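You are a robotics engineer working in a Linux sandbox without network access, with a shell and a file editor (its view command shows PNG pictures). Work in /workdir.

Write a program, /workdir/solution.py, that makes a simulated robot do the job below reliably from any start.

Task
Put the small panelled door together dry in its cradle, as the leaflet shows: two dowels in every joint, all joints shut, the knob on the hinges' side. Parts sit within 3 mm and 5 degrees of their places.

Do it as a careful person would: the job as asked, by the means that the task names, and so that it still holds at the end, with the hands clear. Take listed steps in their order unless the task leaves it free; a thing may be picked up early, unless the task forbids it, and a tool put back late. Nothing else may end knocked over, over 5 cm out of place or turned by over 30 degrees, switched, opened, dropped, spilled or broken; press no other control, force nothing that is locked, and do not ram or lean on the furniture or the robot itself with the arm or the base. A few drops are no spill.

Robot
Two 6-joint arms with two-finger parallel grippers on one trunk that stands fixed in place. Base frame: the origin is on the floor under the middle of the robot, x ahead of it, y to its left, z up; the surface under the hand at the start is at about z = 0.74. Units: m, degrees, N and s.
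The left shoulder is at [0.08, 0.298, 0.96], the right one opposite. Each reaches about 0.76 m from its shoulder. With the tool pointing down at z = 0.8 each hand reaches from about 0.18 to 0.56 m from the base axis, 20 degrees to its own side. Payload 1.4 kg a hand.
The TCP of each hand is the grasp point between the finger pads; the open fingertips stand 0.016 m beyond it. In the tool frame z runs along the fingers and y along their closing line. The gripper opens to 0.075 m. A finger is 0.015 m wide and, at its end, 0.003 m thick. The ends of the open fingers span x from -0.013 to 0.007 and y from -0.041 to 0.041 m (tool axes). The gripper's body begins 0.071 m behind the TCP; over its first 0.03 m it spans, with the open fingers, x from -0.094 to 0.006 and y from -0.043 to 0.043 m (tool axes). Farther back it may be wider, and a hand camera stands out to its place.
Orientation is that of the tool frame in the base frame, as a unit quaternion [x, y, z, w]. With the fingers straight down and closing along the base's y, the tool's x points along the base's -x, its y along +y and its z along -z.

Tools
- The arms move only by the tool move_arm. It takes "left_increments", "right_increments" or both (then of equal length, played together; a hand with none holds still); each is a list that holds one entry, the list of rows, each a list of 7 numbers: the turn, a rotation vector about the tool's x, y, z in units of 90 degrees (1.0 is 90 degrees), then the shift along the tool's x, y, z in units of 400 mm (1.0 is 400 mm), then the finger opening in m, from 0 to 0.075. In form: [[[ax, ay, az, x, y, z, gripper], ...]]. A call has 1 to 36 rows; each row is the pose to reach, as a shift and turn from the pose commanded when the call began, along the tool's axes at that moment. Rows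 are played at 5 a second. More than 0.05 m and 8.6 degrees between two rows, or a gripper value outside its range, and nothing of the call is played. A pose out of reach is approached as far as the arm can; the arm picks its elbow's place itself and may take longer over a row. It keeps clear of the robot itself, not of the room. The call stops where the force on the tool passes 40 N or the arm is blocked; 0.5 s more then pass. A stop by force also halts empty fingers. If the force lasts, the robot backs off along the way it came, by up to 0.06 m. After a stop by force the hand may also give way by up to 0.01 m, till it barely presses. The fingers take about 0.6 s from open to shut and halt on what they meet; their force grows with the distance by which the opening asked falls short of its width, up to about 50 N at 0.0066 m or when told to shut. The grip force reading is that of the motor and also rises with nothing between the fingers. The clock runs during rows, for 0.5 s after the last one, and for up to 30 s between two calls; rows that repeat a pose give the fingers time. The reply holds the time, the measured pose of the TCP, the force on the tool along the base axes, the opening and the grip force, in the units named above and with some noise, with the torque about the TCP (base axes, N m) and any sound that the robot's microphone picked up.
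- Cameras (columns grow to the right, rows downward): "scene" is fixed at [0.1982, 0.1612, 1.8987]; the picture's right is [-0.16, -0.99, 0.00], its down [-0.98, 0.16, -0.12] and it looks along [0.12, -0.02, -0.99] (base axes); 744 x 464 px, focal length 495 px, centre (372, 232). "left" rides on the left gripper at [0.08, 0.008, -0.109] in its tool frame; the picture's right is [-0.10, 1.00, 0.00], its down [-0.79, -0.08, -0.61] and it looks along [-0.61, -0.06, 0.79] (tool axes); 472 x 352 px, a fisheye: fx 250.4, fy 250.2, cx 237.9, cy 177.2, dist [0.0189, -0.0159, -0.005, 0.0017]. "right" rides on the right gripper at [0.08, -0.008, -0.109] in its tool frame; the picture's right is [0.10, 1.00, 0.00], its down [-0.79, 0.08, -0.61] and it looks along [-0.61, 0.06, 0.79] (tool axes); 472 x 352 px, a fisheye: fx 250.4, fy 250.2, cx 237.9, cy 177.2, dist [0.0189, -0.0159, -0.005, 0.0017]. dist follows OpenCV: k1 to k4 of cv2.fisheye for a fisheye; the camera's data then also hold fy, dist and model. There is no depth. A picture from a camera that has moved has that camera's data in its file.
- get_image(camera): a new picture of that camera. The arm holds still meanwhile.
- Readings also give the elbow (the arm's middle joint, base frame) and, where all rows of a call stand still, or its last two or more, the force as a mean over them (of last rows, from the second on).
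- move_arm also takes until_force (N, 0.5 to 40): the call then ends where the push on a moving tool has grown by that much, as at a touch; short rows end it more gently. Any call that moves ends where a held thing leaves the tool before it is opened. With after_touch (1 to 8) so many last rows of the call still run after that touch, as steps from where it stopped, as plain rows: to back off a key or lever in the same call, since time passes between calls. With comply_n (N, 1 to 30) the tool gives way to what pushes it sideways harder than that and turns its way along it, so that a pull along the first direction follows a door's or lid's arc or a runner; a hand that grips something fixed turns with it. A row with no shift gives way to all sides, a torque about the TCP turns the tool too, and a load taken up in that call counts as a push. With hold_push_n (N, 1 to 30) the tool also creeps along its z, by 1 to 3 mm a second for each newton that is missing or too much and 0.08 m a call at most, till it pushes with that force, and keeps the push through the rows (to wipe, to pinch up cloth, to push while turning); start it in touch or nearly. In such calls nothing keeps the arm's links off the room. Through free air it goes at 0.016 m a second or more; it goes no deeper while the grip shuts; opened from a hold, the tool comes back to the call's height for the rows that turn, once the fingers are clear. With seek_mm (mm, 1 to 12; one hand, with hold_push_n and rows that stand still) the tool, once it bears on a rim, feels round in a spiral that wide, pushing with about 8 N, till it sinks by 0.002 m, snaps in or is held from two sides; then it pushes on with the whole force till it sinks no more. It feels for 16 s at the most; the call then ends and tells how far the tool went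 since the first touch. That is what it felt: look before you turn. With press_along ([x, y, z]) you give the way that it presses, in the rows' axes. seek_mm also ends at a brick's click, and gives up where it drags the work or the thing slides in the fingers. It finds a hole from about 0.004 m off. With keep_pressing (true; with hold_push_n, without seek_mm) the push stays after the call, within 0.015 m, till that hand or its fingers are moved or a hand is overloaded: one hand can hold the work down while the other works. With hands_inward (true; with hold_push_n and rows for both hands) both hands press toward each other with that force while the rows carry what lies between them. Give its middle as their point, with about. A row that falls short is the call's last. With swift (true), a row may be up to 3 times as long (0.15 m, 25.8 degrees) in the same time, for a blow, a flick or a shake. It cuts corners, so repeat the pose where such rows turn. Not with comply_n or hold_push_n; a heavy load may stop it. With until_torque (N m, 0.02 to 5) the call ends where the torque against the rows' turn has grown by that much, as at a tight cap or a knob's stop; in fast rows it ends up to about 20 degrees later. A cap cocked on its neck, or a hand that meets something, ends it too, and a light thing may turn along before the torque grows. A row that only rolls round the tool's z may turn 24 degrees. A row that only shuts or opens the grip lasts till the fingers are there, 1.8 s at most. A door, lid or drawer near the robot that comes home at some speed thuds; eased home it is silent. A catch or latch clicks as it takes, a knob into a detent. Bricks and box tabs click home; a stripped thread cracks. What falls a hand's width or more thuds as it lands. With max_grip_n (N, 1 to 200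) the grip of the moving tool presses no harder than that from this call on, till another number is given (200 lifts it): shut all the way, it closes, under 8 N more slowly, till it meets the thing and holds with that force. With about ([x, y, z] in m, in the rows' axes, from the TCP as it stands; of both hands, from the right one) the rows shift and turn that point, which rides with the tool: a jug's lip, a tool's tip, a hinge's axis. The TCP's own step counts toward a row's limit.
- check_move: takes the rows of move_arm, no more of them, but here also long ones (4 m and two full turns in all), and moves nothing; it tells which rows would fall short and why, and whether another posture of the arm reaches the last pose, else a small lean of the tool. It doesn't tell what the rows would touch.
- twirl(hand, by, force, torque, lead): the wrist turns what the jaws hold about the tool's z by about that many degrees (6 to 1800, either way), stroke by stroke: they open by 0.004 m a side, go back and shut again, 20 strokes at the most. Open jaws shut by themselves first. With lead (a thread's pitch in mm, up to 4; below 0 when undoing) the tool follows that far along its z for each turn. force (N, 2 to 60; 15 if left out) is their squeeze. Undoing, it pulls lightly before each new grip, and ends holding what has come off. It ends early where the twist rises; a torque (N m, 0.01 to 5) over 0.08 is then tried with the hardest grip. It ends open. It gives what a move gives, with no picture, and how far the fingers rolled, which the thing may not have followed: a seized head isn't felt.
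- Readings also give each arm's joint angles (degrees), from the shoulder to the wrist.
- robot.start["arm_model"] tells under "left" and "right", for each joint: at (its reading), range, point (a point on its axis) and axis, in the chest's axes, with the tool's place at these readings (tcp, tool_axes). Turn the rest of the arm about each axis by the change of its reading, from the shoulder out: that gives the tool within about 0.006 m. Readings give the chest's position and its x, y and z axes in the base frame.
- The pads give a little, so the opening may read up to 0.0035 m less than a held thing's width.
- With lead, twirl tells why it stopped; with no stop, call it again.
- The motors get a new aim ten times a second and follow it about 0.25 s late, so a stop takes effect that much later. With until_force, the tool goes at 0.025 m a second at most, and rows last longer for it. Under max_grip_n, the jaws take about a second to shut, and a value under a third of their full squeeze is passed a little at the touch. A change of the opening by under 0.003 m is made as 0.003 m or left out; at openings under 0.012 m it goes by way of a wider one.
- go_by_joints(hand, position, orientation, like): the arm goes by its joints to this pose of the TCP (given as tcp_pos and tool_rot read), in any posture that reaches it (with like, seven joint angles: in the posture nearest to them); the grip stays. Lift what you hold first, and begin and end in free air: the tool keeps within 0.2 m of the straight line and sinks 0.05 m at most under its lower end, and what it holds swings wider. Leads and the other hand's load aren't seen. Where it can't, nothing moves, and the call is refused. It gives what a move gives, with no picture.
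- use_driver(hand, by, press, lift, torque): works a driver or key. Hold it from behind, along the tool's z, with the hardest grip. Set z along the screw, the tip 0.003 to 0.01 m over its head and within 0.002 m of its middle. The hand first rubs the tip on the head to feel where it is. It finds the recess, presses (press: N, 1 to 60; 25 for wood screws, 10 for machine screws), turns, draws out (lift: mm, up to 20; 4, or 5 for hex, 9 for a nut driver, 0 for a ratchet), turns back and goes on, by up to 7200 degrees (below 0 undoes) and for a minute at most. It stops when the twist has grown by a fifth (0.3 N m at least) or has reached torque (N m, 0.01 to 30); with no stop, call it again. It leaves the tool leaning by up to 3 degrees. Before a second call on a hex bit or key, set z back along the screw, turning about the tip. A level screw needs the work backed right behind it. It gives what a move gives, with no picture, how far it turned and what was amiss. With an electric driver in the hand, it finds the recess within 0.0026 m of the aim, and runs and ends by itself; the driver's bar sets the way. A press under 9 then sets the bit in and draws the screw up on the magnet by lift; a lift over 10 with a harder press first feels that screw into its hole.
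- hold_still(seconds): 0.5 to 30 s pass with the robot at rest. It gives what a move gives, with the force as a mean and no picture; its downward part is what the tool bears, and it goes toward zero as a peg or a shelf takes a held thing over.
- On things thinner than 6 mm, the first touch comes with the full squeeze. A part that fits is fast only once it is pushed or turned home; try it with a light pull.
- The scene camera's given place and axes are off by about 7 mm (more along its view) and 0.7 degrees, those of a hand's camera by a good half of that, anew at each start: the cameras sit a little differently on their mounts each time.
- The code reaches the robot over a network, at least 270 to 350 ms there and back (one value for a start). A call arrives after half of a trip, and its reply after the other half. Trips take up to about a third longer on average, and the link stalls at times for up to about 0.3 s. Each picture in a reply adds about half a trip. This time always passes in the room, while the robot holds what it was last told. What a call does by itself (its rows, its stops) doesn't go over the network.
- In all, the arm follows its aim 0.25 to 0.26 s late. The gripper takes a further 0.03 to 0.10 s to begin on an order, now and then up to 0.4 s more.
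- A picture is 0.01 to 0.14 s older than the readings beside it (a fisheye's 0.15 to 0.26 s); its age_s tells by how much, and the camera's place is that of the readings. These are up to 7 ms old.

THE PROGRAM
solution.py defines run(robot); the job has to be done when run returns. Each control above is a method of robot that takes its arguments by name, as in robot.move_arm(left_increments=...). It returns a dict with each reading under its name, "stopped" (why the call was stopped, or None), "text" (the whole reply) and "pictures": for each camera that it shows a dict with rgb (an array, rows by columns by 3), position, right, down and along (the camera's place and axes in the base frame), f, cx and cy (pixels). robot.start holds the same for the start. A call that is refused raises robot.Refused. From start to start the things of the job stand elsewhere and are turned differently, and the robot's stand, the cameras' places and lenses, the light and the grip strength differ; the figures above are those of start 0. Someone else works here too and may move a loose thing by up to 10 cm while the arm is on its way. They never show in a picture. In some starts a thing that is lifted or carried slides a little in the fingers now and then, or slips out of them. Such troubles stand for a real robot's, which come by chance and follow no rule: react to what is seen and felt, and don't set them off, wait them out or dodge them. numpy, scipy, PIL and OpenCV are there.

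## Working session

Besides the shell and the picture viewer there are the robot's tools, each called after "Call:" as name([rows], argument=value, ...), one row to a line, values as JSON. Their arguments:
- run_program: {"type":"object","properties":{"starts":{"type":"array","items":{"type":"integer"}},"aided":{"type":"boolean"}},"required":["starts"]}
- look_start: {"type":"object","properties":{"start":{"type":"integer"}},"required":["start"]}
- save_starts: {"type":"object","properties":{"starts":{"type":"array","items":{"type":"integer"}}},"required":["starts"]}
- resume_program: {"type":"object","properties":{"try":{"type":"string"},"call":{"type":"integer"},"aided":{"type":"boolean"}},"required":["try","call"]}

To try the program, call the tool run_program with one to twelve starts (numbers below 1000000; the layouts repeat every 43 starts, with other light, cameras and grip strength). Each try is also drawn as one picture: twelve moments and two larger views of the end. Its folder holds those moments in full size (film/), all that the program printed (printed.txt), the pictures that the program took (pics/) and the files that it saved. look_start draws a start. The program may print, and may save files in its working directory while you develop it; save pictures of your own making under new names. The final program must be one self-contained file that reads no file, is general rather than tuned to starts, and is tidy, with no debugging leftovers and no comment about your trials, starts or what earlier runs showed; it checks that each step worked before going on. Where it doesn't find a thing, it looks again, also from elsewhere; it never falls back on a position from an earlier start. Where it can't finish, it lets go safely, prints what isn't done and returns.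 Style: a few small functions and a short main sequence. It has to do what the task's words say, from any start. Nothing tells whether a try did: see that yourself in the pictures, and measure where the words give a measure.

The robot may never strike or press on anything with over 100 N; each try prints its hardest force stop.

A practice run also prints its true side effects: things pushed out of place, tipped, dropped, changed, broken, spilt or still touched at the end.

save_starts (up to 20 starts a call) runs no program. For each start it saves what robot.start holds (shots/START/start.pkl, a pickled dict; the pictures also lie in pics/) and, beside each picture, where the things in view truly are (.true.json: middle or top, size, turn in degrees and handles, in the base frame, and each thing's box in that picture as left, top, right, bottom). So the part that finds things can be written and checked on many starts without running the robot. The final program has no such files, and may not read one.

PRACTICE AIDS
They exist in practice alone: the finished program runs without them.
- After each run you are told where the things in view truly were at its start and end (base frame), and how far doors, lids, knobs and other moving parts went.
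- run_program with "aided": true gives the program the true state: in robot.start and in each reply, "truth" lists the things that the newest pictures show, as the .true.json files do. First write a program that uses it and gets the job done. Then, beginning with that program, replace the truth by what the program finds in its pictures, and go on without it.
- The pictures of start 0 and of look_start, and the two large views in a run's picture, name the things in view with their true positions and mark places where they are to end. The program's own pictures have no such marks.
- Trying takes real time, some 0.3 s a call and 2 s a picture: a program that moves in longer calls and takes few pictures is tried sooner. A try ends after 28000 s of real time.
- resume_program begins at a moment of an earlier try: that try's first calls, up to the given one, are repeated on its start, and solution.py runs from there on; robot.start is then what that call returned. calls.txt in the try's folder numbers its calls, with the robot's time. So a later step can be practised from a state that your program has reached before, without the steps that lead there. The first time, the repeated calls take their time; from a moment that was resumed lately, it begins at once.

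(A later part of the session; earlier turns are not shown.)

```bash
cd /workdir && cat src/g_work.py
```

```text
# ---------------------------------------------------------------- the work

SWAYS = {'dowel': (0, 0, 5), 'rail': (2.5, 0, 0), 'stile': (2, 0, 0)}
# A panel's way down its grooves: depth of its near corner and push towards it in mm, roll and lean in degrees,
# and how deep the near and the far corner must then be.
THREADING = [(7, -3, 7, 3, (3, -9)), (8, 3, 6, 2, (3, -9)), (13, 3, 1.5, 2, (3, 3)), (30, 0, 0, 0, (20, 20)),
             (60, 0, 0, 0, (50, 50)), (90, 0, 0, 0, (80, 80)), (114, 0, 0, 0, (105, 105)), (120, 0, 0, 0, (113, 113))]


def sways(move):
    """The turns by which a part is rocked while it is pushed in."""
    return np.outer((0.6, 1, 0.6, -0.6, -1, -0.6) * 2, SWAYS[move.goal.family]) * DEG


class Job:
    """The two hands, the door as far as it is built, and the things that are still loose."""

    def __init__(self, robot):
        self.hands, self.busy = [Hand(robot, side) for side in ('left', 'right')], None
        self.door, self.loose, self.surveys, self.stale = list(CRADLE), [], 0, False
        self.steps = [LOWER_DOWELS, RAILS, PANELS, UPPER_DOWELS, [in_door('knob stile', 0, 177.5)]]

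    @property
    def things(self):
        left = self.hands[0]
        return [*self.door, *self.loose, Thing('trunk', left.base @ inv(left.foot))]

    def missing(self):
        """For each step that is not done, the places that are still empty."""
        steps = [[goal for goal in step if all(length(goal.at - t.at) > 8 * MM for t in self.door)] for step in self.steps]
        return [step for step in steps if step]

    # ------------------------------------------------------------ moving and looking

    def ceiling(self):
        """The height at which the hands pass over the loose things."""
        return 25 * MM + max(t.points()[:, 2].max() for t in [CRADLE[1], *self.loose] if t.kind != 'leaflet')

    def go(self, hand, T, height=None, opening=None):
        """Brings a hand to a pose over the tops of things, once the other is out of the way."""
        if self.busy not in (None, hand):
            self.park()
        self.busy = hand
        opening = hand.opening if opening is None else opening
        up, across, down = route(hand, T, Surroundings(self.things), height or self.ceiling(), opening)
        hand.travel(up, 0.025)
        hand.opening = opening
        hand.travel(across)
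        hand.travel(down, 0.025)

    def park(self):
        if self.busy:
            self.go(self.busy, self.busy.tool_at(self.busy.parked()), HEADROOM)
            self.busy = None

    def look(self, hand, T, opening):
        """A picture from a pose, or from as far above it as things demand."""
        around = Surroundings(self.things)
        while min(around.gap(hand.gripper(hand.tool_at(q := hand.near(T)), opening)), around.arm_gap(hand, q)) < 20 * MM:
            T = shifted(T, 15 * MM * UP)
        self.go(hand, T, HEADROOM, opening)
        hand.play_rows([hand.aim])
        return hand.picture()

    def picture(self, hand):
        """A picture from where a hand is; it is noted if a loose thing has gone from its place."""
        view = hand.picture()
        things = self.things + hand.body(view.gripper.T)[1:] * bool(hand.load)
        for thing in self.loose:
            if view.misses(thing, things):
                log('  GONE', thing.kind, thing.at / MM); snap('gone', view, [thing])  # DEV
                self.stale = True
        return view

    def survey(self):
        """Each hand looks round the bench and so learns where it stands; then the loose things are noted."""
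        views, random = [], np.random.default_rng(self.surveys)
        self.park()
        for hand in self.hands:
            hand.go_by_joints(hand.parked())
        for hand in self.hands:
            if views and not self.surveys:
                hand.stands_beside(self.hands[0])
            own = []
            for k, (target, angles) in enumerate(LOOKOUTS[hand.side]):
                elsewhere = random.uniform(-1, 1, 5) * (40, 40, 15, 5, 5) * bool(self.surveys)
                with suppress(NoWay):
                    T = lookout(hand, target + elsewhere[:2], angles + elsewhere[2:])
                    own.append(self.look(hand, T, 0.075 if k in (0, 3, 7) else 0.02))
                    hand.learn(own[-1], self.door)
            hand.review(own, self.door)
            log(hand.side, len(own), len(hand.sightings), hand.base[:3, 3] / MM, hand.model[6:12] / DEG)  # DEV
            views += own
        for view in views: snap('survey', view, [])  # DEV
        self.loose = take_stock(views, self.door, self.loose)
        self.surveys, self.stale = self.surveys + 1, False
        compare(self)  # DEV

    # ------------------------------------------------------------ taking things

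    def sight_thing(self, move):
        """Looks at a thing from just above it; returns the tool pose, as the arm reckons it, at which to grip."""
        hand, thing, others = move.hand, move.thing, [t for t in self.things if t is not move.thing]
        around, tilt = Surroundings(others), np.arccos(min(abs(thing.T[2, 2]), 1)) / DEG
        opening = max(move.grip.width + np.array([22, 16, 10]) * MM, key=lambda opening: (
            min(around.gap(hand.gripper(move.start, opening), -1), 5 * MM), opening))
        rise = thing.points()[:, 2].max() + 18 * MM - hand.lowest(move.start)
        self.go(hand, shifted(move.start, rise * UP), opening=opening)
        view, leaning = self.picture(hand), 5 if 7 < tilt < 83 else 0.3
        was = thing.T  # DEV
        fit = refine(thing, [view], others, spread(4, 4, 0.7, leaning, leaning, 4), (9, 6, 4, 3, 2, 1.5))
        snap('hover', view, [thing]); log('  hover', offset(was, thing.T) / UNIT, round(fit.support, 2), fit.samples)  # DEV
        if thing.family == 'rail': log('  shades', thing.kind, 100 * np.array([groove_shade(thing, side, [view], others) for side in (1, -1)]))  # DEV
        if self.stale or fit.support < 0.3:
            raise Trouble(f'things round the {thing.kind} are not where they were')
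        return fit.move @ move.start

    def pick(self, move):
        hand, thing, start = move.hand, move.thing, self.sight_thing(move)
        opening = hand.opening
        hand.lower(start)
        hand.set_opening(0)
        log('  shut', round(hand.gap / MM, 1), offset(start, hand.tool) / UNIT)  # DEV
        if not -3.5 * MM < hand.gap - move.grip.width < 2 * MM:
            hand.set_opening(opening)
            raise Trouble(f'the fingers missed the {thing.kind}')
        self.loose.remove(thing)
        view = hand.picture()
        hand.load = Thing(thing.kind, inv(start) @ thing.T)
        hand.load.T[:3, 3] = (inv(hand.tool) @ thing.T)[:3, 3] * (1, 0, 1) + hand.load.at * (0, 1, 0)
        self.check_load(hand, view, spread(1, 0.5, 0.5, 0.5, 0.5, 0.5), np.inf)

    def check_load(self, hand, view, sigma, margin):
        """Notes how the thing sits in the fingers. It is taken to have slid if that fits the view better by a margin."""
        held, pivot = hand.body(view.gripper.T)[1], levelled(view.gripper.T)
        fit = align([held], [view], self.things, sigma, pivot, (3, 2, 1.5))
        slide = search(view, view.open_edges(held, self.things), pivot, np.diag(spread(0.7, 0, 6, 0, 2.5, 0))[[0, 2, 4]])
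        slid = align([held], [view], self.things, spread(0.5, 0.5, 5, 0.4, 1.5, 0.4), pivot, move=slide)
        log('  load', untwist(inv(pivot) @ fit.move @ pivot) / UNIT, round(fit.support, 2), fit.samples, 'slid', (untwist(inv(pivot) @ slid.move @ pivot) / UNIT)[[0, 2, 4]], round(slid.support, 2), 'SLID' * bool(slid.support > fit.support + margin))  # DEV
        fit = slid if slid.support > fit.support + margin else fit
        hand.load.T = inv(view.gripper.T) @ fit.move @ held.T
        snap('load', view, hand.body(view.gripper.T)[1:])  # DEV
        return fit.support

    def inspect(self, hand, T):
        """Stops beside a pose where bare table shows behind the load's tip, and looks whether the load has slid."""
        around, T = Surroundings(self.things), shifted(T, max(0, self.ceiling() - hand.lowest(T)) * UP)

        def clutter(T):
            tip, eye = carry(T, hand.tip), carry(T, hand.camera[:3, 3])
            behind = tip + (tip - eye) * tip[2] / (eye - tip)[2]
            return (min(map(around.gap, hand.body(T))) < 12 * MM,
                    sum(around.hides(behind + np.array([x, y, 1]) * MM, tip) for x in (-12, 12) for y in (-25, 0, 25)))

        self.go(hand, min((shifted(T, (x * MM, y * MM, 0)) for x in (-70, -95, -120, 0) for y in (0, -40, 40)), key=clutter))
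        if self.check_load(hand, self.picture(hand), spread(0.5, 0.5, 0.8, 0.4, 1, 0.4), 0.02) < 0.25:
            raise Trouble(f'the {hand.load.kind} has turned in the fingers')

    # ------------------------------------------------------------ putting things in

    def seated(self, move):
        """The tool pose next to the planned one at which its load lies on the goal."""
        poses = move.goal.T @ SYMMETRIES[move.goal.kind] @ inv(move.hand.load.T)
        return poses[np.argmax((poses[:, :3, :3] * move.end[:3, :3]).sum((1, 2)))]

    def sight_goal(self, move, mouth):
        """The tool pose, as the arm reckons it, at which its load would be home, by what shows round a point."""
        hand = move.hand
        view = self.picture(hand)
        self.check_load(hand, view, spread(0.3, 0.3, 0.3, 0.2, 0.2, 0.2), 0.12)
        reckoned, things = view.T, self.things + hand.body(view.gripper.T)[1:]
        fit = locate(view, self.door, things, spread(3, 3, 3, 0.5, 0.5, 0.5), (8, 6, 4, 3, 2, 1.5))
        things[-1].T = view.gripper.T @ hand.load.T
        seat = align(self.door[1:], [view], things, spread(1.5, 1.5, 0.1, 0.1, 0.1, 0.3), pose(p=mouth), radius=0.05)
        snap('goal', view, self.door + things[-1:])  # DEV
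        log('  locate', offset(reckoned @ inv(hand.camera), view.gripper.T) / UNIT, round(fit.support, 2), fit.samples, 'seat', (carry(seat.move, mouth) - mouth) / MM, round(seat.support, 2), seat.samples)  # DEV
        return reckoned @ inv(view.T) @ seat.move @ self.seated(move)

    def line_up(self, move, tip, entry):
        """Brings a point of the load to just above where it goes in; returns the tool pose for the load's home.

        The entry leads from that pose to the one at which the load begins to go in.
        """
        hand = move.hand
        for visit in (self.inspect, self.go):
            home = self.seated(move)
            hand.tip = carry(inv(home), tip)
            visit(hand, shifted(entry @ home, 25 * MM * UP))
        for heights in ((19, 14, 10, 7), (5, 3.5, 2)):
            home = self.sight_goal(move, carry(entry, tip))
            hand.tip = carry(inv(self.seated(move)), tip)
            hand.steer(entry @ home, heights)
        return home

    def start_in(self, move):
        """Sets the load on where it goes in, until a light push sinks it; returns the tool pose for its home."""
        hand, way = move.hand, WAY_IN[move.goal.family]
        for doubt in (0, 0, -1.5, 1.5, -3, 3):
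            doubt = doubt * MM * np.cross(move.end[:3, 1], UP)
            home = shifted(self.line_up(move, move.goal.foot(), pose(p=way * UP + doubt)), doubt)
            hand.steer(shifted(home, way * UP), (0.5, -1.5, -4))
            if any(hand.press(home, force, sways(move) if force > 7 else ()) < way - sunk * MM
                   for force, sunk in ((7, 6), (13, 3), (16, 3), (19, 3))):
                return home
            hand.press(home, 0)
        raise Trouble(f'the {move.goal.kind} does not go in')

    def push_home(self, move, home):
        """Pushes ever harder, rocking the load, until it sinks no more."""
        hand, left = move.hand, move.hand.above(home)
        for force in (12, 16, 19, 22, 25, 28, 28, 28)[move.goal.kind == 'dowel':]:
            was, left = left, hand.press(home, force, sways(move))
            if force > 12 and (left < -1.5 * MM or left < 1.5 * MM and was - left < MM):
                break
        for force in (8, 0):
            hand.press(home, force)

    @staticmethod
    def panel_pose(move, depth, push, roll, lean, sweep=0.0, yaw=0.0):
        """Leads from a panel's home to a stage of its way in; also gives its near and far lower corners."""
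        side = np.sign(move.end[1, 0])
        corners = move.goal.foot() + np.outer((1, -1), (0, side * 43 * MM, 0))
        tilted = turned(np.eye(4), corners[0], np.array([-side * roll, -lean, side * yaw]) * DEG)
        return shifted(tilted, np.array([sweep, side * push, -depth]) * MM + WAY_IN['panel'] * UP), corners

    def thread(self, move, home, stages):
        """Feeds a panel through stages of its way, feeling sideways where it sticks. Did it get through?"""
        for depth, *stage, needed in stages:
            excess = max(0, depth - 120 + move.grip.short / MM)
            stage, needed = [depth - excess, *stage], np.subtract(needed, excess)
            sweeps = [[(0, 0)]] + [[(-k, -k * turn), (k, k * turn), (0, 0)] for k in (2, 4, 6) for turn in (0, 0.5)]
            for sweep in sweeps:
                poses, corners = zip(*(self.panel_pose(move, *stage, *aside) for aside in sweep))
                move.hand.glide([T @ home for T in poses], 2 * MM)
                depths = WAY_IN['panel'] - (carry(move.hand.tool @ inv(home), corners[0]) - corners[0])[:, 2]
                log('  thread', stage[0], depths / MM, (carry(move.hand.tool @ inv(home), corners[0]) - corners[0])[:, :2] / MM, offset(home, move.hand.tool)[3:] / DEG)  # DEV
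                if np.all(depths > needed * MM):
                    break
            else:
                return False
        return True

    def start_panel(self, move):
        """Brings a panel into its grooves, first the corner that the camera sees; returns the tool pose for its home."""
        for push, sweep in ((-3, 0.3), (-3, 0.3), (-4.5, 0), (-1.5, 0.6), (-6, 0.3), (-3, 1.2), (-3, -0.6)):
            entry, corners = self.panel_pose(move, 0, push, *THREADING[0][2:4], sweep)
            home = self.line_up(move, corners[0], entry)
            home = shifted(home, (sweep * MM, np.sign(move.end[1, 0]) * (push + 3) * MM, 0))
            if self.thread(move, home, THREADING[:4]):
                return home
            move.hand.glide([shifted(move.hand.tool, 5 * MM * UP), shifted(entry @ home, 15 * MM * UP)], 4 * MM)
        raise Trouble('the panel does not go in')

    def let_go(self, move):
        """Opens the fingers as far as there is room."""
        hand, around = move.hand, Surroundings(self.things)
        hand.load, hand.tip = None, np.zeros(3)
        openings = np.maximum(move.grip.width + np.array([18, 12, 6]) * MM, 13 * MM)
        hand.set_opening(max(openings, key=lambda o: (min(around.gap(hand.gripper(opening=o), -1), 3 * MM), o)))

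    def drive_home(self, move, home):
        """Brings a part that has gone in all the way home and lets it go."""
        try:
            self.thread(move, home, THREADING[4:]) if move.goal.kind == 'panel' else self.push_home(move, home)
        finally:
            self.let_go(move)
            self.door.append(move.goal)

    def set_down(self, move):
        hand = move.hand
        for visit in (self.inspect, self.go):
            home = self.seated(move)
            hand.tip = carry(inv(home), move.goal.foot())
            visit(hand, shifted(home, 30 * MM * UP))
        hand.steer(home, (22, 14, 8, 4, 1, -2, -4))
        rest = Thing(move.goal.kind, shifted(move.goal.T, (carry(hand.tool, hand.tip) - move.goal.foot()) * (1, 1, 0)))
        log('  set down', offset(home, hand.tool) / UNIT)  # DEV
        self.let_go(move)
        self.loose.append(rest)

    def carry_out(self, move):
        """Makes a move; what does not go in is put back on the table."""
        log(describe(move, sum(self.steps, [])))  # DEV
        self.pick(move)
        try:
            if not any(move.goal in step for step in self.steps):
                return self.set_down(move)
            self.drive_home(move, self.start_panel(move) if move.goal.kind == 'panel' else self.start_in(move))
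        except Trouble:
            log('  trouble with a load:', sys.exc_info()[1])  # DEV
            move.hand.relax()
            if move.hand.load:
                self.set_down(Planner(self.hands, self.things).aside(move))
            raise

    # ------------------------------------------------------------ the steps

    def build(self, goals):
        """Fills the empty places of one step."""
        while goals := [goal for goal in goals if goal not in self.door]:
            if self.stale:
                self.survey()
            self.carry_out(next_move(self.hands, self.things, self.loose, goals))
            checkpoint(self)  # DEV

    def check_door(self):
        """Looks at the door from the side. Parts that stand proud are pushed home, those that are gone struck off."""
        for _ in range(3):
            hand, top = min(self.hands, key=lambda hand: abs(hand.base[1, 3])), max(t.points()[:, 2].max() for t in self.door)
            views = [self.look(hand, pose(pointing(0, 15 * DEG), (-45 * MM, y * MM, top + 45 * MM)), 0.075) for y in (-70, 70)]
            for view in views:
                locate(view, self.door, self.things, spread(3, 3, 3, 0.5, 0.5, 0.5), (8, 6, 4, 3, 2, 1.5))
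            seen = {part: seen_in_door(part, views, self.things) for part in self.door[2:]}
            for view in views: snap('door', view, self.door)  # DEV
            self.door = CRADLE + [part for part in seen if seen[part]]
            if len(self.door) < len(seen) + 2:
                raise Trouble('a part has come out of the door')
            proud = [part for part in seen
                     if (seen[part].points() - part.points())[:, 2].max() > (4 if part.kind == 'panel' else 2) * MM]
            if not proud:
                return
            for part in proud:
                self.press_again(part, seen[part])
        raise Trouble(f'the {proud[0].kind} does not go home')

    def press_again(self, goal, part):
        self.door.remove(goal)
        self.loose.append(part)
        try:
            move = Planner(self.hands, self.things).in_place(part, goal)
            log('AGAIN', describe(move, [goal]))  # DEV
            self.pick(move)
        except Trouble:
            self.loose.remove(part)
            self.door.append(goal)
            raise
        home = self.seated(move)
        move.hand.tip = carry(inv(home), goal.foot())
        self.drive_home(move, shifted(home, (move.hand.tool - home)[:3, 3] * (1, 1, 0)))


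def work(job, patience=10):
    """Goes through the leaflet's steps; after a trouble it looks round anew and goes on."""
    for troubles in range(patience + 1):
        try:
            if troubles or not job.surveys:
                job.survey()
                checkpoint(job)  # DEV
            while True:
                if len(job.door) > len(CRADLE):
                    job.check_door()
                if not job.missing():
                    return
                job.build(job.missing()[0])
        except Trouble as trouble:
            log('TROUBLE', trouble, '@', REC.count)  # DEV
            print(f'Trouble: {trouble}.')
            if any(hand.load for hand in job.hands):
                return
            for hand in job.hands:
                hand.relax()
```

```bash
cd /workdir && cat src/a_geom.py
```

```text
"""Puts the small panelled door together in its cradle.

All places are kept in the bench frame: origin on the table under the middle of the cradle, y along the
cradle, z up. Things are found and followed by fitting their edges to the pictures.
"""
from contextlib import suppress
from dataclasses import dataclass, replace
from functools import cached_property, lru_cache
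from itertools import islice, product

import cv2
import numpy as np
from scipy import ndimage
from scipy.optimize import least_squares
from scipy.spatial import ConvexHull
from scipy.spatial.transform import Rotation

MM = 0.001
DEG = np.pi / 180
UP = np.array([0.0, 0.0, 1.0])


class Trouble(Exception):
    """A step did not work."""


class NoWay(Trouble):
    """An arm cannot get somewhere."""


class Stopped(Trouble):
    """An arm met more resistance than the robot lets it push against."""


# ---------------------------------------------------------------- poses

def rx(a):
    c, s = np.cos(a), np.sin(a)
    return np.array([[1, 0, 0], [0, c, -s], [0, s, c]])


def ry(a):
    c, s = np.cos(a), np.sin(a)
    return np.array([[c, 0, s], [0, 1, 0], [-s, 0, c]])


def rz(a):
    c, s = np.cos(a), np.sin(a)
    return np.array([[c, -s, 0], [s, c, 0], [0, 0, 1]])


def pose(R=np.eye(3), p=(0, 0, 0)):
    T = np.eye(4)
    T[:3, :3], T[:3, 3] = R, p
    return T


def inv(T):
    return pose(T[:3, :3].T, -T[:3, :3].T @ T[:3, 3])


def twist(x):
    """The pose for a shift and a rotation vector."""
    return pose(cv2.Rodrigues(np.array(x[3:], float))[0], x[:3])


def twists(rows):
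    poses = np.tile(np.eye(4), (len(rows), 1, 1))
    poses[:, :3, :3], poses[:, :3, 3] = Rotation.from_rotvec(rows[:, 3:]).as_matrix(), rows[:, :3]
    return poses


def untwist(T):
    return np.r_[T[:3, 3], Rotation.from_matrix(T[:3, :3]).as_rotvec()]


def offset(A, B):
    """Shift and rotation vector that lead from A to B, in the outer axes."""
    return untwist(pose(B[:3, :3] @ A[:3, :3].T, B[:3, 3] - A[:3, 3]))


def shifted(T, d):
    return pose(T[:3, :3], T[:3, 3] + d)


def turned(T, point, turn):
    """A pose turned about a point by a rotation vector."""
    return pose(p=point) @ twist(np.r_[0, 0, 0, turn]) @ pose(p=-point) @ T


def levelled(T):
    """The upright pose at the same place whose y has the same heading."""
    return pose(rz(np.arctan2(-T[0, 1], T[1, 1])), T[:3, 3])


def carry(T, points):
    """Points moved by a pose, or by each of many."""
    points = np.asarray(points)
    return points @ np.swapaxes(T[..., :3, :3], -1, -2) + (T[:, None, :3, 3] if T.ndim > 2 else T[:3, 3])


def length(v):
    return np.linalg.norm(v, axis=-1)


def pointing(yaw, pitch, roll=0.0):
    """Tool axes: fingers down, leaning by pitch towards the heading yaw."""
    return rz(yaw) @ ry(-pitch) @ rx(roll) @ np.diag([-1.0, 1.0, -1.0])


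# ---------------------------------------------------------------- an arm, from its foot

JOINT_LOW = np.array([-148, -88, -70, -178, -88, -118]) * DEG
JOINT_HIGH = np.array([148, 118, 85, -2, 88, 118]) * DEG
WRIST_TO_TCP = np.array([0.044, 0, 0.1663])


def links(q):
    """The tool's pose, a point on each joint's axis, and these axes."""
    turret = rz(q[0])
    shoulder = turret @ [0.02, 0, 0]
    elbow = shoulder + turret @ ry(q[1]) @ [0, 0, 0.264]
    wrist = elbow + turret @ ry(q[1] + q[2]) @ [0.245, 0, 0.06]
    pitched = turret @ ry(q[1] + q[2] + q[3])
    centre = wrist + pitched @ [0, 0, -0.074]
    R = pitched @ rx(q[4]) @ rz(q[5]) @ pointing(0, 0)
    return (pose(R, centre + R @ WRIST_TO_TCP), np.array([0 * UP, shoulder, elbow, wrist, centre, centre]),
            np.array([UP, turret[:, 1], turret[:, 1], turret[:, 1], pitched[:, 0], -R[:, 2]]))


def forward(q):
    return links(q)[0]


def jacobian(q):
    T, points, axes = links(q)
    return np.vstack([np.cross(axes, T[:3, 3] - points).T, axes.T])


def inverse(T):
    """Joint angles for a tool pose, or for each of many; the elbow is straight where a pose is too far."""
    x, y, z = (T[..., :3, 3] - T[..., :3, :3] @ WRIST_TO_TCP).T
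    turn = np.arctan2(y, x)
    ahead, left, up = np.moveaxis(T[..., :3, :3] * (-1, 1, -1), (-2, -1), (0, 1))
    ahead, left = np.cos(turn) * ahead + np.sin(turn) * left, np.cos(turn) * left - np.sin(turn) * ahead
    pitch = np.arctan2(ahead[2], up[2])
    out, high = np.hypot(x, y) - 0.02 + 0.074 * np.sin(pitch), z + 0.074 * np.cos(pitch)
    upper, lower = 0.264, np.hypot(0.245, 0.06)
    bend = np.arccos(np.clip((out ** 2 + high ** 2 - upper ** 2 - lower ** 2) / (2 * upper * lower), -1, 1))
    shoulder = np.arctan2(out, high) - np.arctan2(lower * np.sin(bend), upper + lower * np.cos(bend))
    elbow = bend - np.arctan2(0.245, 0.06)
    return np.array([turn, shoulder, elbow, pitch - shoulder - elbow,
                     np.arcsin(np.clip(-left[2], -1, 1)), np.arctan2(left[0], left[1])]).T


def room(q):
    """The least angle that any joint has left."""
    return np.minimum(q - JOINT_LOW, JOINT_HIGH - q).min(-1)


def weight_torques(q):
    """About what each joint bears of the arm's own weight."""
    T, points, axes = links(q)
    centres = np.vstack([(points[1:5] + points[2:6]) / 2, carry(T, [-0.035, 0, -0.095])])
    weights = np.triu(np.ones((6, 5)), -1) * [14.4, 9.6, 4.6, 3.9, 7.4]
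    levers = weights @ centres - weights.sum(1)[:, None] * points
    return levers[:, 0] * axes[:, 1] - levers[:, 1] * axes[:, 0]


# ---------------------------------------------------------------- shapes, given in mm

def line(a, b, step=4):
    """Samples of a straight edge: rows of point and direction."""
    a, span = np.array(a, float), np.subtract(b, a)
    n = max(1, round(length(span) / step))
    return np.c_[(a + span * (np.arange(n)[:, None] + 0.5) / n) * MM, np.tile(span / length(span), (n, 1))]


def chain(points, step=4):
    return np.vstack([line(a, b, step) for a, b in zip(points, points[1:])])


def rectangle(x0, x1, y0, y1, z, step=4):
    return chain([(x0, y0, z), (x1, y0, z), (x1, y1, z), (x0, y1, z), (x0, y0, z)], step)


def ring(x, y, z, radius, n=14):
    a = (np.arange(n) + 0.5) * 2 * np.pi / n
    return np.c_[np.c_[x + radius * np.cos(a), y + radius * np.sin(a), z + 0 * a] * MM, -np.sin(a), np.cos(a), 0 * a]


def box_edges(x0, x1, y0, y1, z0, z1, step=4):
    posts = [line((x, y, z0), (x, y, z1), step) for x in (x0, x1) for y in (y0, y1)]
    return np.vstack([rectangle(x0, x1, y0, y1, z0, step), rectangle(x0, x1, y0, y1, z1, step), *posts])


def hull(points):
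    """A convex solid as twelve planes."""
    return np.resize(np.unique(ConvexHull(np.array(points) * MM).equations.round(6), axis=0), (12, 4))


def box(x0, x1, y0, y1, z0, z1):
    return hull(list(product((x0, x1), (y0, y1), (z0, z1))))


def rod(x, y, radius, z0, z1):
    return hull([(x + radius * np.cos(a), y + radius * np.sin(a), z)
                 for a in np.arange(10) * np.pi / 5 for z in (z0, z1)])


def distance(solids, points):
    """How far each point lies from the nearest solid at least; below zero inside."""
    return np.min([(planes[:, :3] @ points.T + planes[:, 3:]).max(0) for planes in solids], axis=0)


def hidden(eye, points, solids, grown):
    """Which points lie behind the solids when these are grown by so much?"""
    out = np.zeros(len(points), bool)
    for planes in solids:
        rate = planes[:, :3] @ (points - eye).T
        rate[rate == 0] = 1e-12
        meets = (grown - planes[:, :3] @ eye - planes[:, 3])[:, None] / rate
        out |= np.where(rate < 0, meets, 0).max(0).clip(0) < np.where(rate < 0, 1, meets).min(0).clip(None, 1)
    return out


class Shape:
    """Convex solids, the edges that show in pictures, and points that outline it for clearances."""

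    def __init__(self, boxes, edges=None, solids=(), outline=()):
        self.solids = np.array([box(*b) for b in boxes] + list(solids))
        self.edges = np.vstack(edges or [box_edges(*b) for b in boxes])
        self.points = np.vstack([box_edges(*b, step=5) for b in boxes] + list(outline))[:, :3]


JOINTS = (-125, 0, 125)
HOLES = [joint + side for joint in JOINTS for side in (-11, 11)]
STILE_TOP, RAIL_TOP = 45, 155


def cradle_shape():
    """The cradle, with the edges of the table's rim."""
    boxes, edges = [], [rectangle(-255, 415.5, -605.5, 602, 0, 20)]
    for s in (-1, 1):
        boxes += [(-40, 40, s * 151, s * 170, 0, 28.2), (s * 28.2, s * 40, -170, 170, 0, 6)]
        edges += [line((-40, s * 170, z), (40, s * 170, z), 6) for z in (0, 28.2)]
        for t, (near, far) in product((-1, 1), ((33.1, 57), (126.3, 170))):
            boxes += [(t * 13, t * 40, s * near, s * far, 0, 28.2)]
            top = [(13, near), (40, near), (40, far)] + [(13, far)] * (far < 170)
            edges += [chain([(t * x, s * y, 28.2) for x, y in top], 6)]
            edges += [line((t * 40, s * y, 6), (t * 40, s * y, 28.2), 6) for y in (near, far)]
        edges += [line((s * x, a, 6), (s * x, a + 66, 6), 7) for x in (28.2, 40) for a in (-125, -33, 59)]
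    return Shape(boxes, edges)


def hinge_stile_shape():
    edges = [rectangle(-12, 12, -150, 150, 22.5, 5)] + [ring(0, y, 22.5, 5.1) for y in HOLES]
    edges += [rectangle(-3, 3, s * 19.2, s * 106, 22.5, 7) for s in (-1, 1)]
    return Shape([(-12, 12, -150, 150, -22.5, 22.5)], edges)


def rack_shape():
    holes = [ring(x, y, 11, 5.4, 8) for x in (-22.5, 22.5) for y in range(-90, 91, 36)]
    return Shape([(-43, 43, -110, 110, -11, 11)], [box_edges(-43, 43, -110, 110, -11, 11, 7)] + holes)


def rail_shape(grooves):
    edges = [box_edges(-12, 12, -25, 25, -55, 55, 3)] + [ring(0, y, z, 5.1) for y in (-11, 11) for z in (-55, 55)]
    for s, z in product(grooves, (-55, 55)):
        edges += [chain([(-3, s * 25, z), (-3, s * 19, z), (3, s * 19, z), (3, s * 25, z)], 2),
                  line((np.sign(z) * 3, s * 25, -55), (np.sign(z) * 3, s * 25, 55), 5)]
    return Shape([(-12, 12, -25, 25, -55, 55)], edges)


def panel_shape():
    """A board that is chamfered round its upper and lower ends."""
    boxes = [(-2.5, 2.5, -43, 43, -58, 58), (-1.3, 1.3, -41.8, 41.8, -60, 60)]
    corners = [line((-1.2, y, z), (1.2, y, z), 0.5) for b in boxes for y in b[2:4] for z in b[4:]]
    return Shape(boxes, [box_edges(*boxes[0])] + [rectangle(*boxes[1][:4], z) for z in (-60, 60)] + corners)


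KNOB = pose(ry(90 * DEG), (-28 * MM, 0, 3 * MM))
LEAFLET = [(-10, -211.5, -10), (-10, 211.5, -10), (135, 211.5, 258), (135, -211.5, 258)]
SHAPES = {
    'cradle': cradle_shape(),
    'hinge stile': hinge_stile_shape(),
    'rack': rack_shape(),
    'dowel': Shape([], [ring(0, 0, 20, 3.9, 12), ring(0, 0, -18.8, 4.7, 12), line((0, -5, -17), (0, -5, 17), 2.5),
                        line((0, 5, -17), (0, 5, 17), 2.5)],
                   [rod(0, 0, 5.1, -20, 20)], [ring(0, 0, z, 5, 8) for z in range(-20, 21, 5)]),
    'rail': rail_shape([]),
    'end rail': rail_shape([1]),
    'middle rail': rail_shape([-1, 1]),
    'panel': panel_shape(),
    'knob stile': Shape([(-12, 12, -150, 150, -22.5, 22.5), (-34, -12, -11, 11, -8, 14)],
                        [box_edges(-12, 12, -150, 150, -22.5, 22.5, 5)]),
    'knob': Shape([(-5, 5, -5, 5, -2, 2)], [line((0, y, -2), (0, y, 2), 0.4) for y in (-11, 11)]),
    'stand': Shape([(-30, 30, -115, 115, -14, 14)], [box_edges(-30, 30, -115, 115, -14, 14, 6)]),
    'leaflet': Shape([], [chain(LEAFLET + LEAFLET[:1], 15)], [hull(LEAFLET + [(260, y, -10) for y in (-212, 212)])],
                     [chain(LEAFLET + LEAFLET[:1], 8)]),
    'trunk': Shape([(-60, 165, -450, 450, 770, 848), (10, 115, 250, 350, 848, 1000), (10, 115, -350, -250, 848, 1000)]),
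}

FINGER_BACK = [(13.5, 3.0), (6.5, 4.3), (-7.5, 6.9), (-12.5, 8.1), (-17.5, 10.0), (-27.5, 14.0), (-47.5, 22.6)]


@lru_cache(None)
def gripper_shape(opening):
    """The gripper with its camera at an opening given in mm."""
    solids, outline, edges = [], [], []
    for s in (-1, 1):
        def section(z, thick):
            return [(x, s * (opening / 2 + y), z) for x, y in ((6.7, 0), (6.7, thick), (z - 18, thick), (z - 18, 0))]
        for a, b in (((16, 3), (-12, 8)), ((-12, 8), (-52, 25)), ((-52, 25), (-71, 26))):
            solids += [hull(section(*a) + section(*b))]
            outline += [line(p, q) for p, q in zip(section(*a), section(*b))]
        outline += [chain(section(16, 3) + section(16, 3)[:1], 3)]
        edges += [chain([(6.5, s * (opening / 2 + y), z) for z, y in FINGER_BACK], 2),
                  line((-11.3, s * opening / 2, 5), (-31.4, s * (opening / 2 + 1.2), -14), 2),
                  line((6.5, s * (opening / 2 + 1), 15.5), (6.5, s * (opening / 2 + 2), 15.5), 0.15)]
    boxes = [(-94, 7, -45, 45, -101, -66), (-90, 0, -45, 45, -210, -101), (0, 65, -15, 15, -150, -118),
             (65, 108, -25, 25, -145, -100)]
    shape = Shape([], edges, solids + [box(*b) for b in boxes], outline + [box_edges(*b, step=9) for b in boxes])
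    shape.seen = shape.solids[:-2]
    return shape


def facing(kind, poses, eye):
    """The poses, those of round things turned so that x and z point to the eye's side."""
    if kind in ('dowel', 'knob'):
        poses, sight = poses.copy(), eye - poses[..., :3, 3]
        poses[..., :3, 2] *= np.where((poses[..., :3, 2] * sight).sum(-1, keepdims=True) < 0, -1, 1)
        side = np.cross(poses[..., :3, 2], sight)
        poses[..., :3, 1] = side / length(side)[..., None]
        poses[..., :3, 0] = np.cross(poses[..., :3, 1], poses[..., :3, 2])
    return poses


@dataclass(eq=False)
class Thing:
    kind: str
    T: np.ndarray
    opening: int = 0
    shades: tuple = (0, 0)

    @property
    def shape(self):
        return gripper_shape(self.opening) if self.kind == 'gripper' else SHAPES[self.kind]

    @property
    def family(self):
        return self.kind.split()[-1]

    @property
    def at(self):
        return self.T[:3, 3]

    def solids(self):
        return self.shape.solids @ inv(self.T)

    def points(self):
        return carry(self.T, self.shape.points)

    def foot(self):
        """The point under its middle that is as low as any of it."""
        return np.r_[self.at[:2], self.points()[:, 2].min()]

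    def edges(self, eye):
        """Its edge samples that face an eye: rows of point and direction."""
        edges, T = self.shape.edges, facing(self.kind, self.T, eye)
        if self.kind != 'gripper':
            edges = edges[~hidden(carry(inv(T), eye), edges[:, :3], self.shape.solids, -0.7 * MM)]
        edges = np.c_[carry(T, edges[:, :3]), edges[:, 3:] @ T[:3, :3].T]
        return np.vstack([edges, Thing('knob', T @ KNOB).edges(eye)]) if self.kind == 'knob stile' else edges
```

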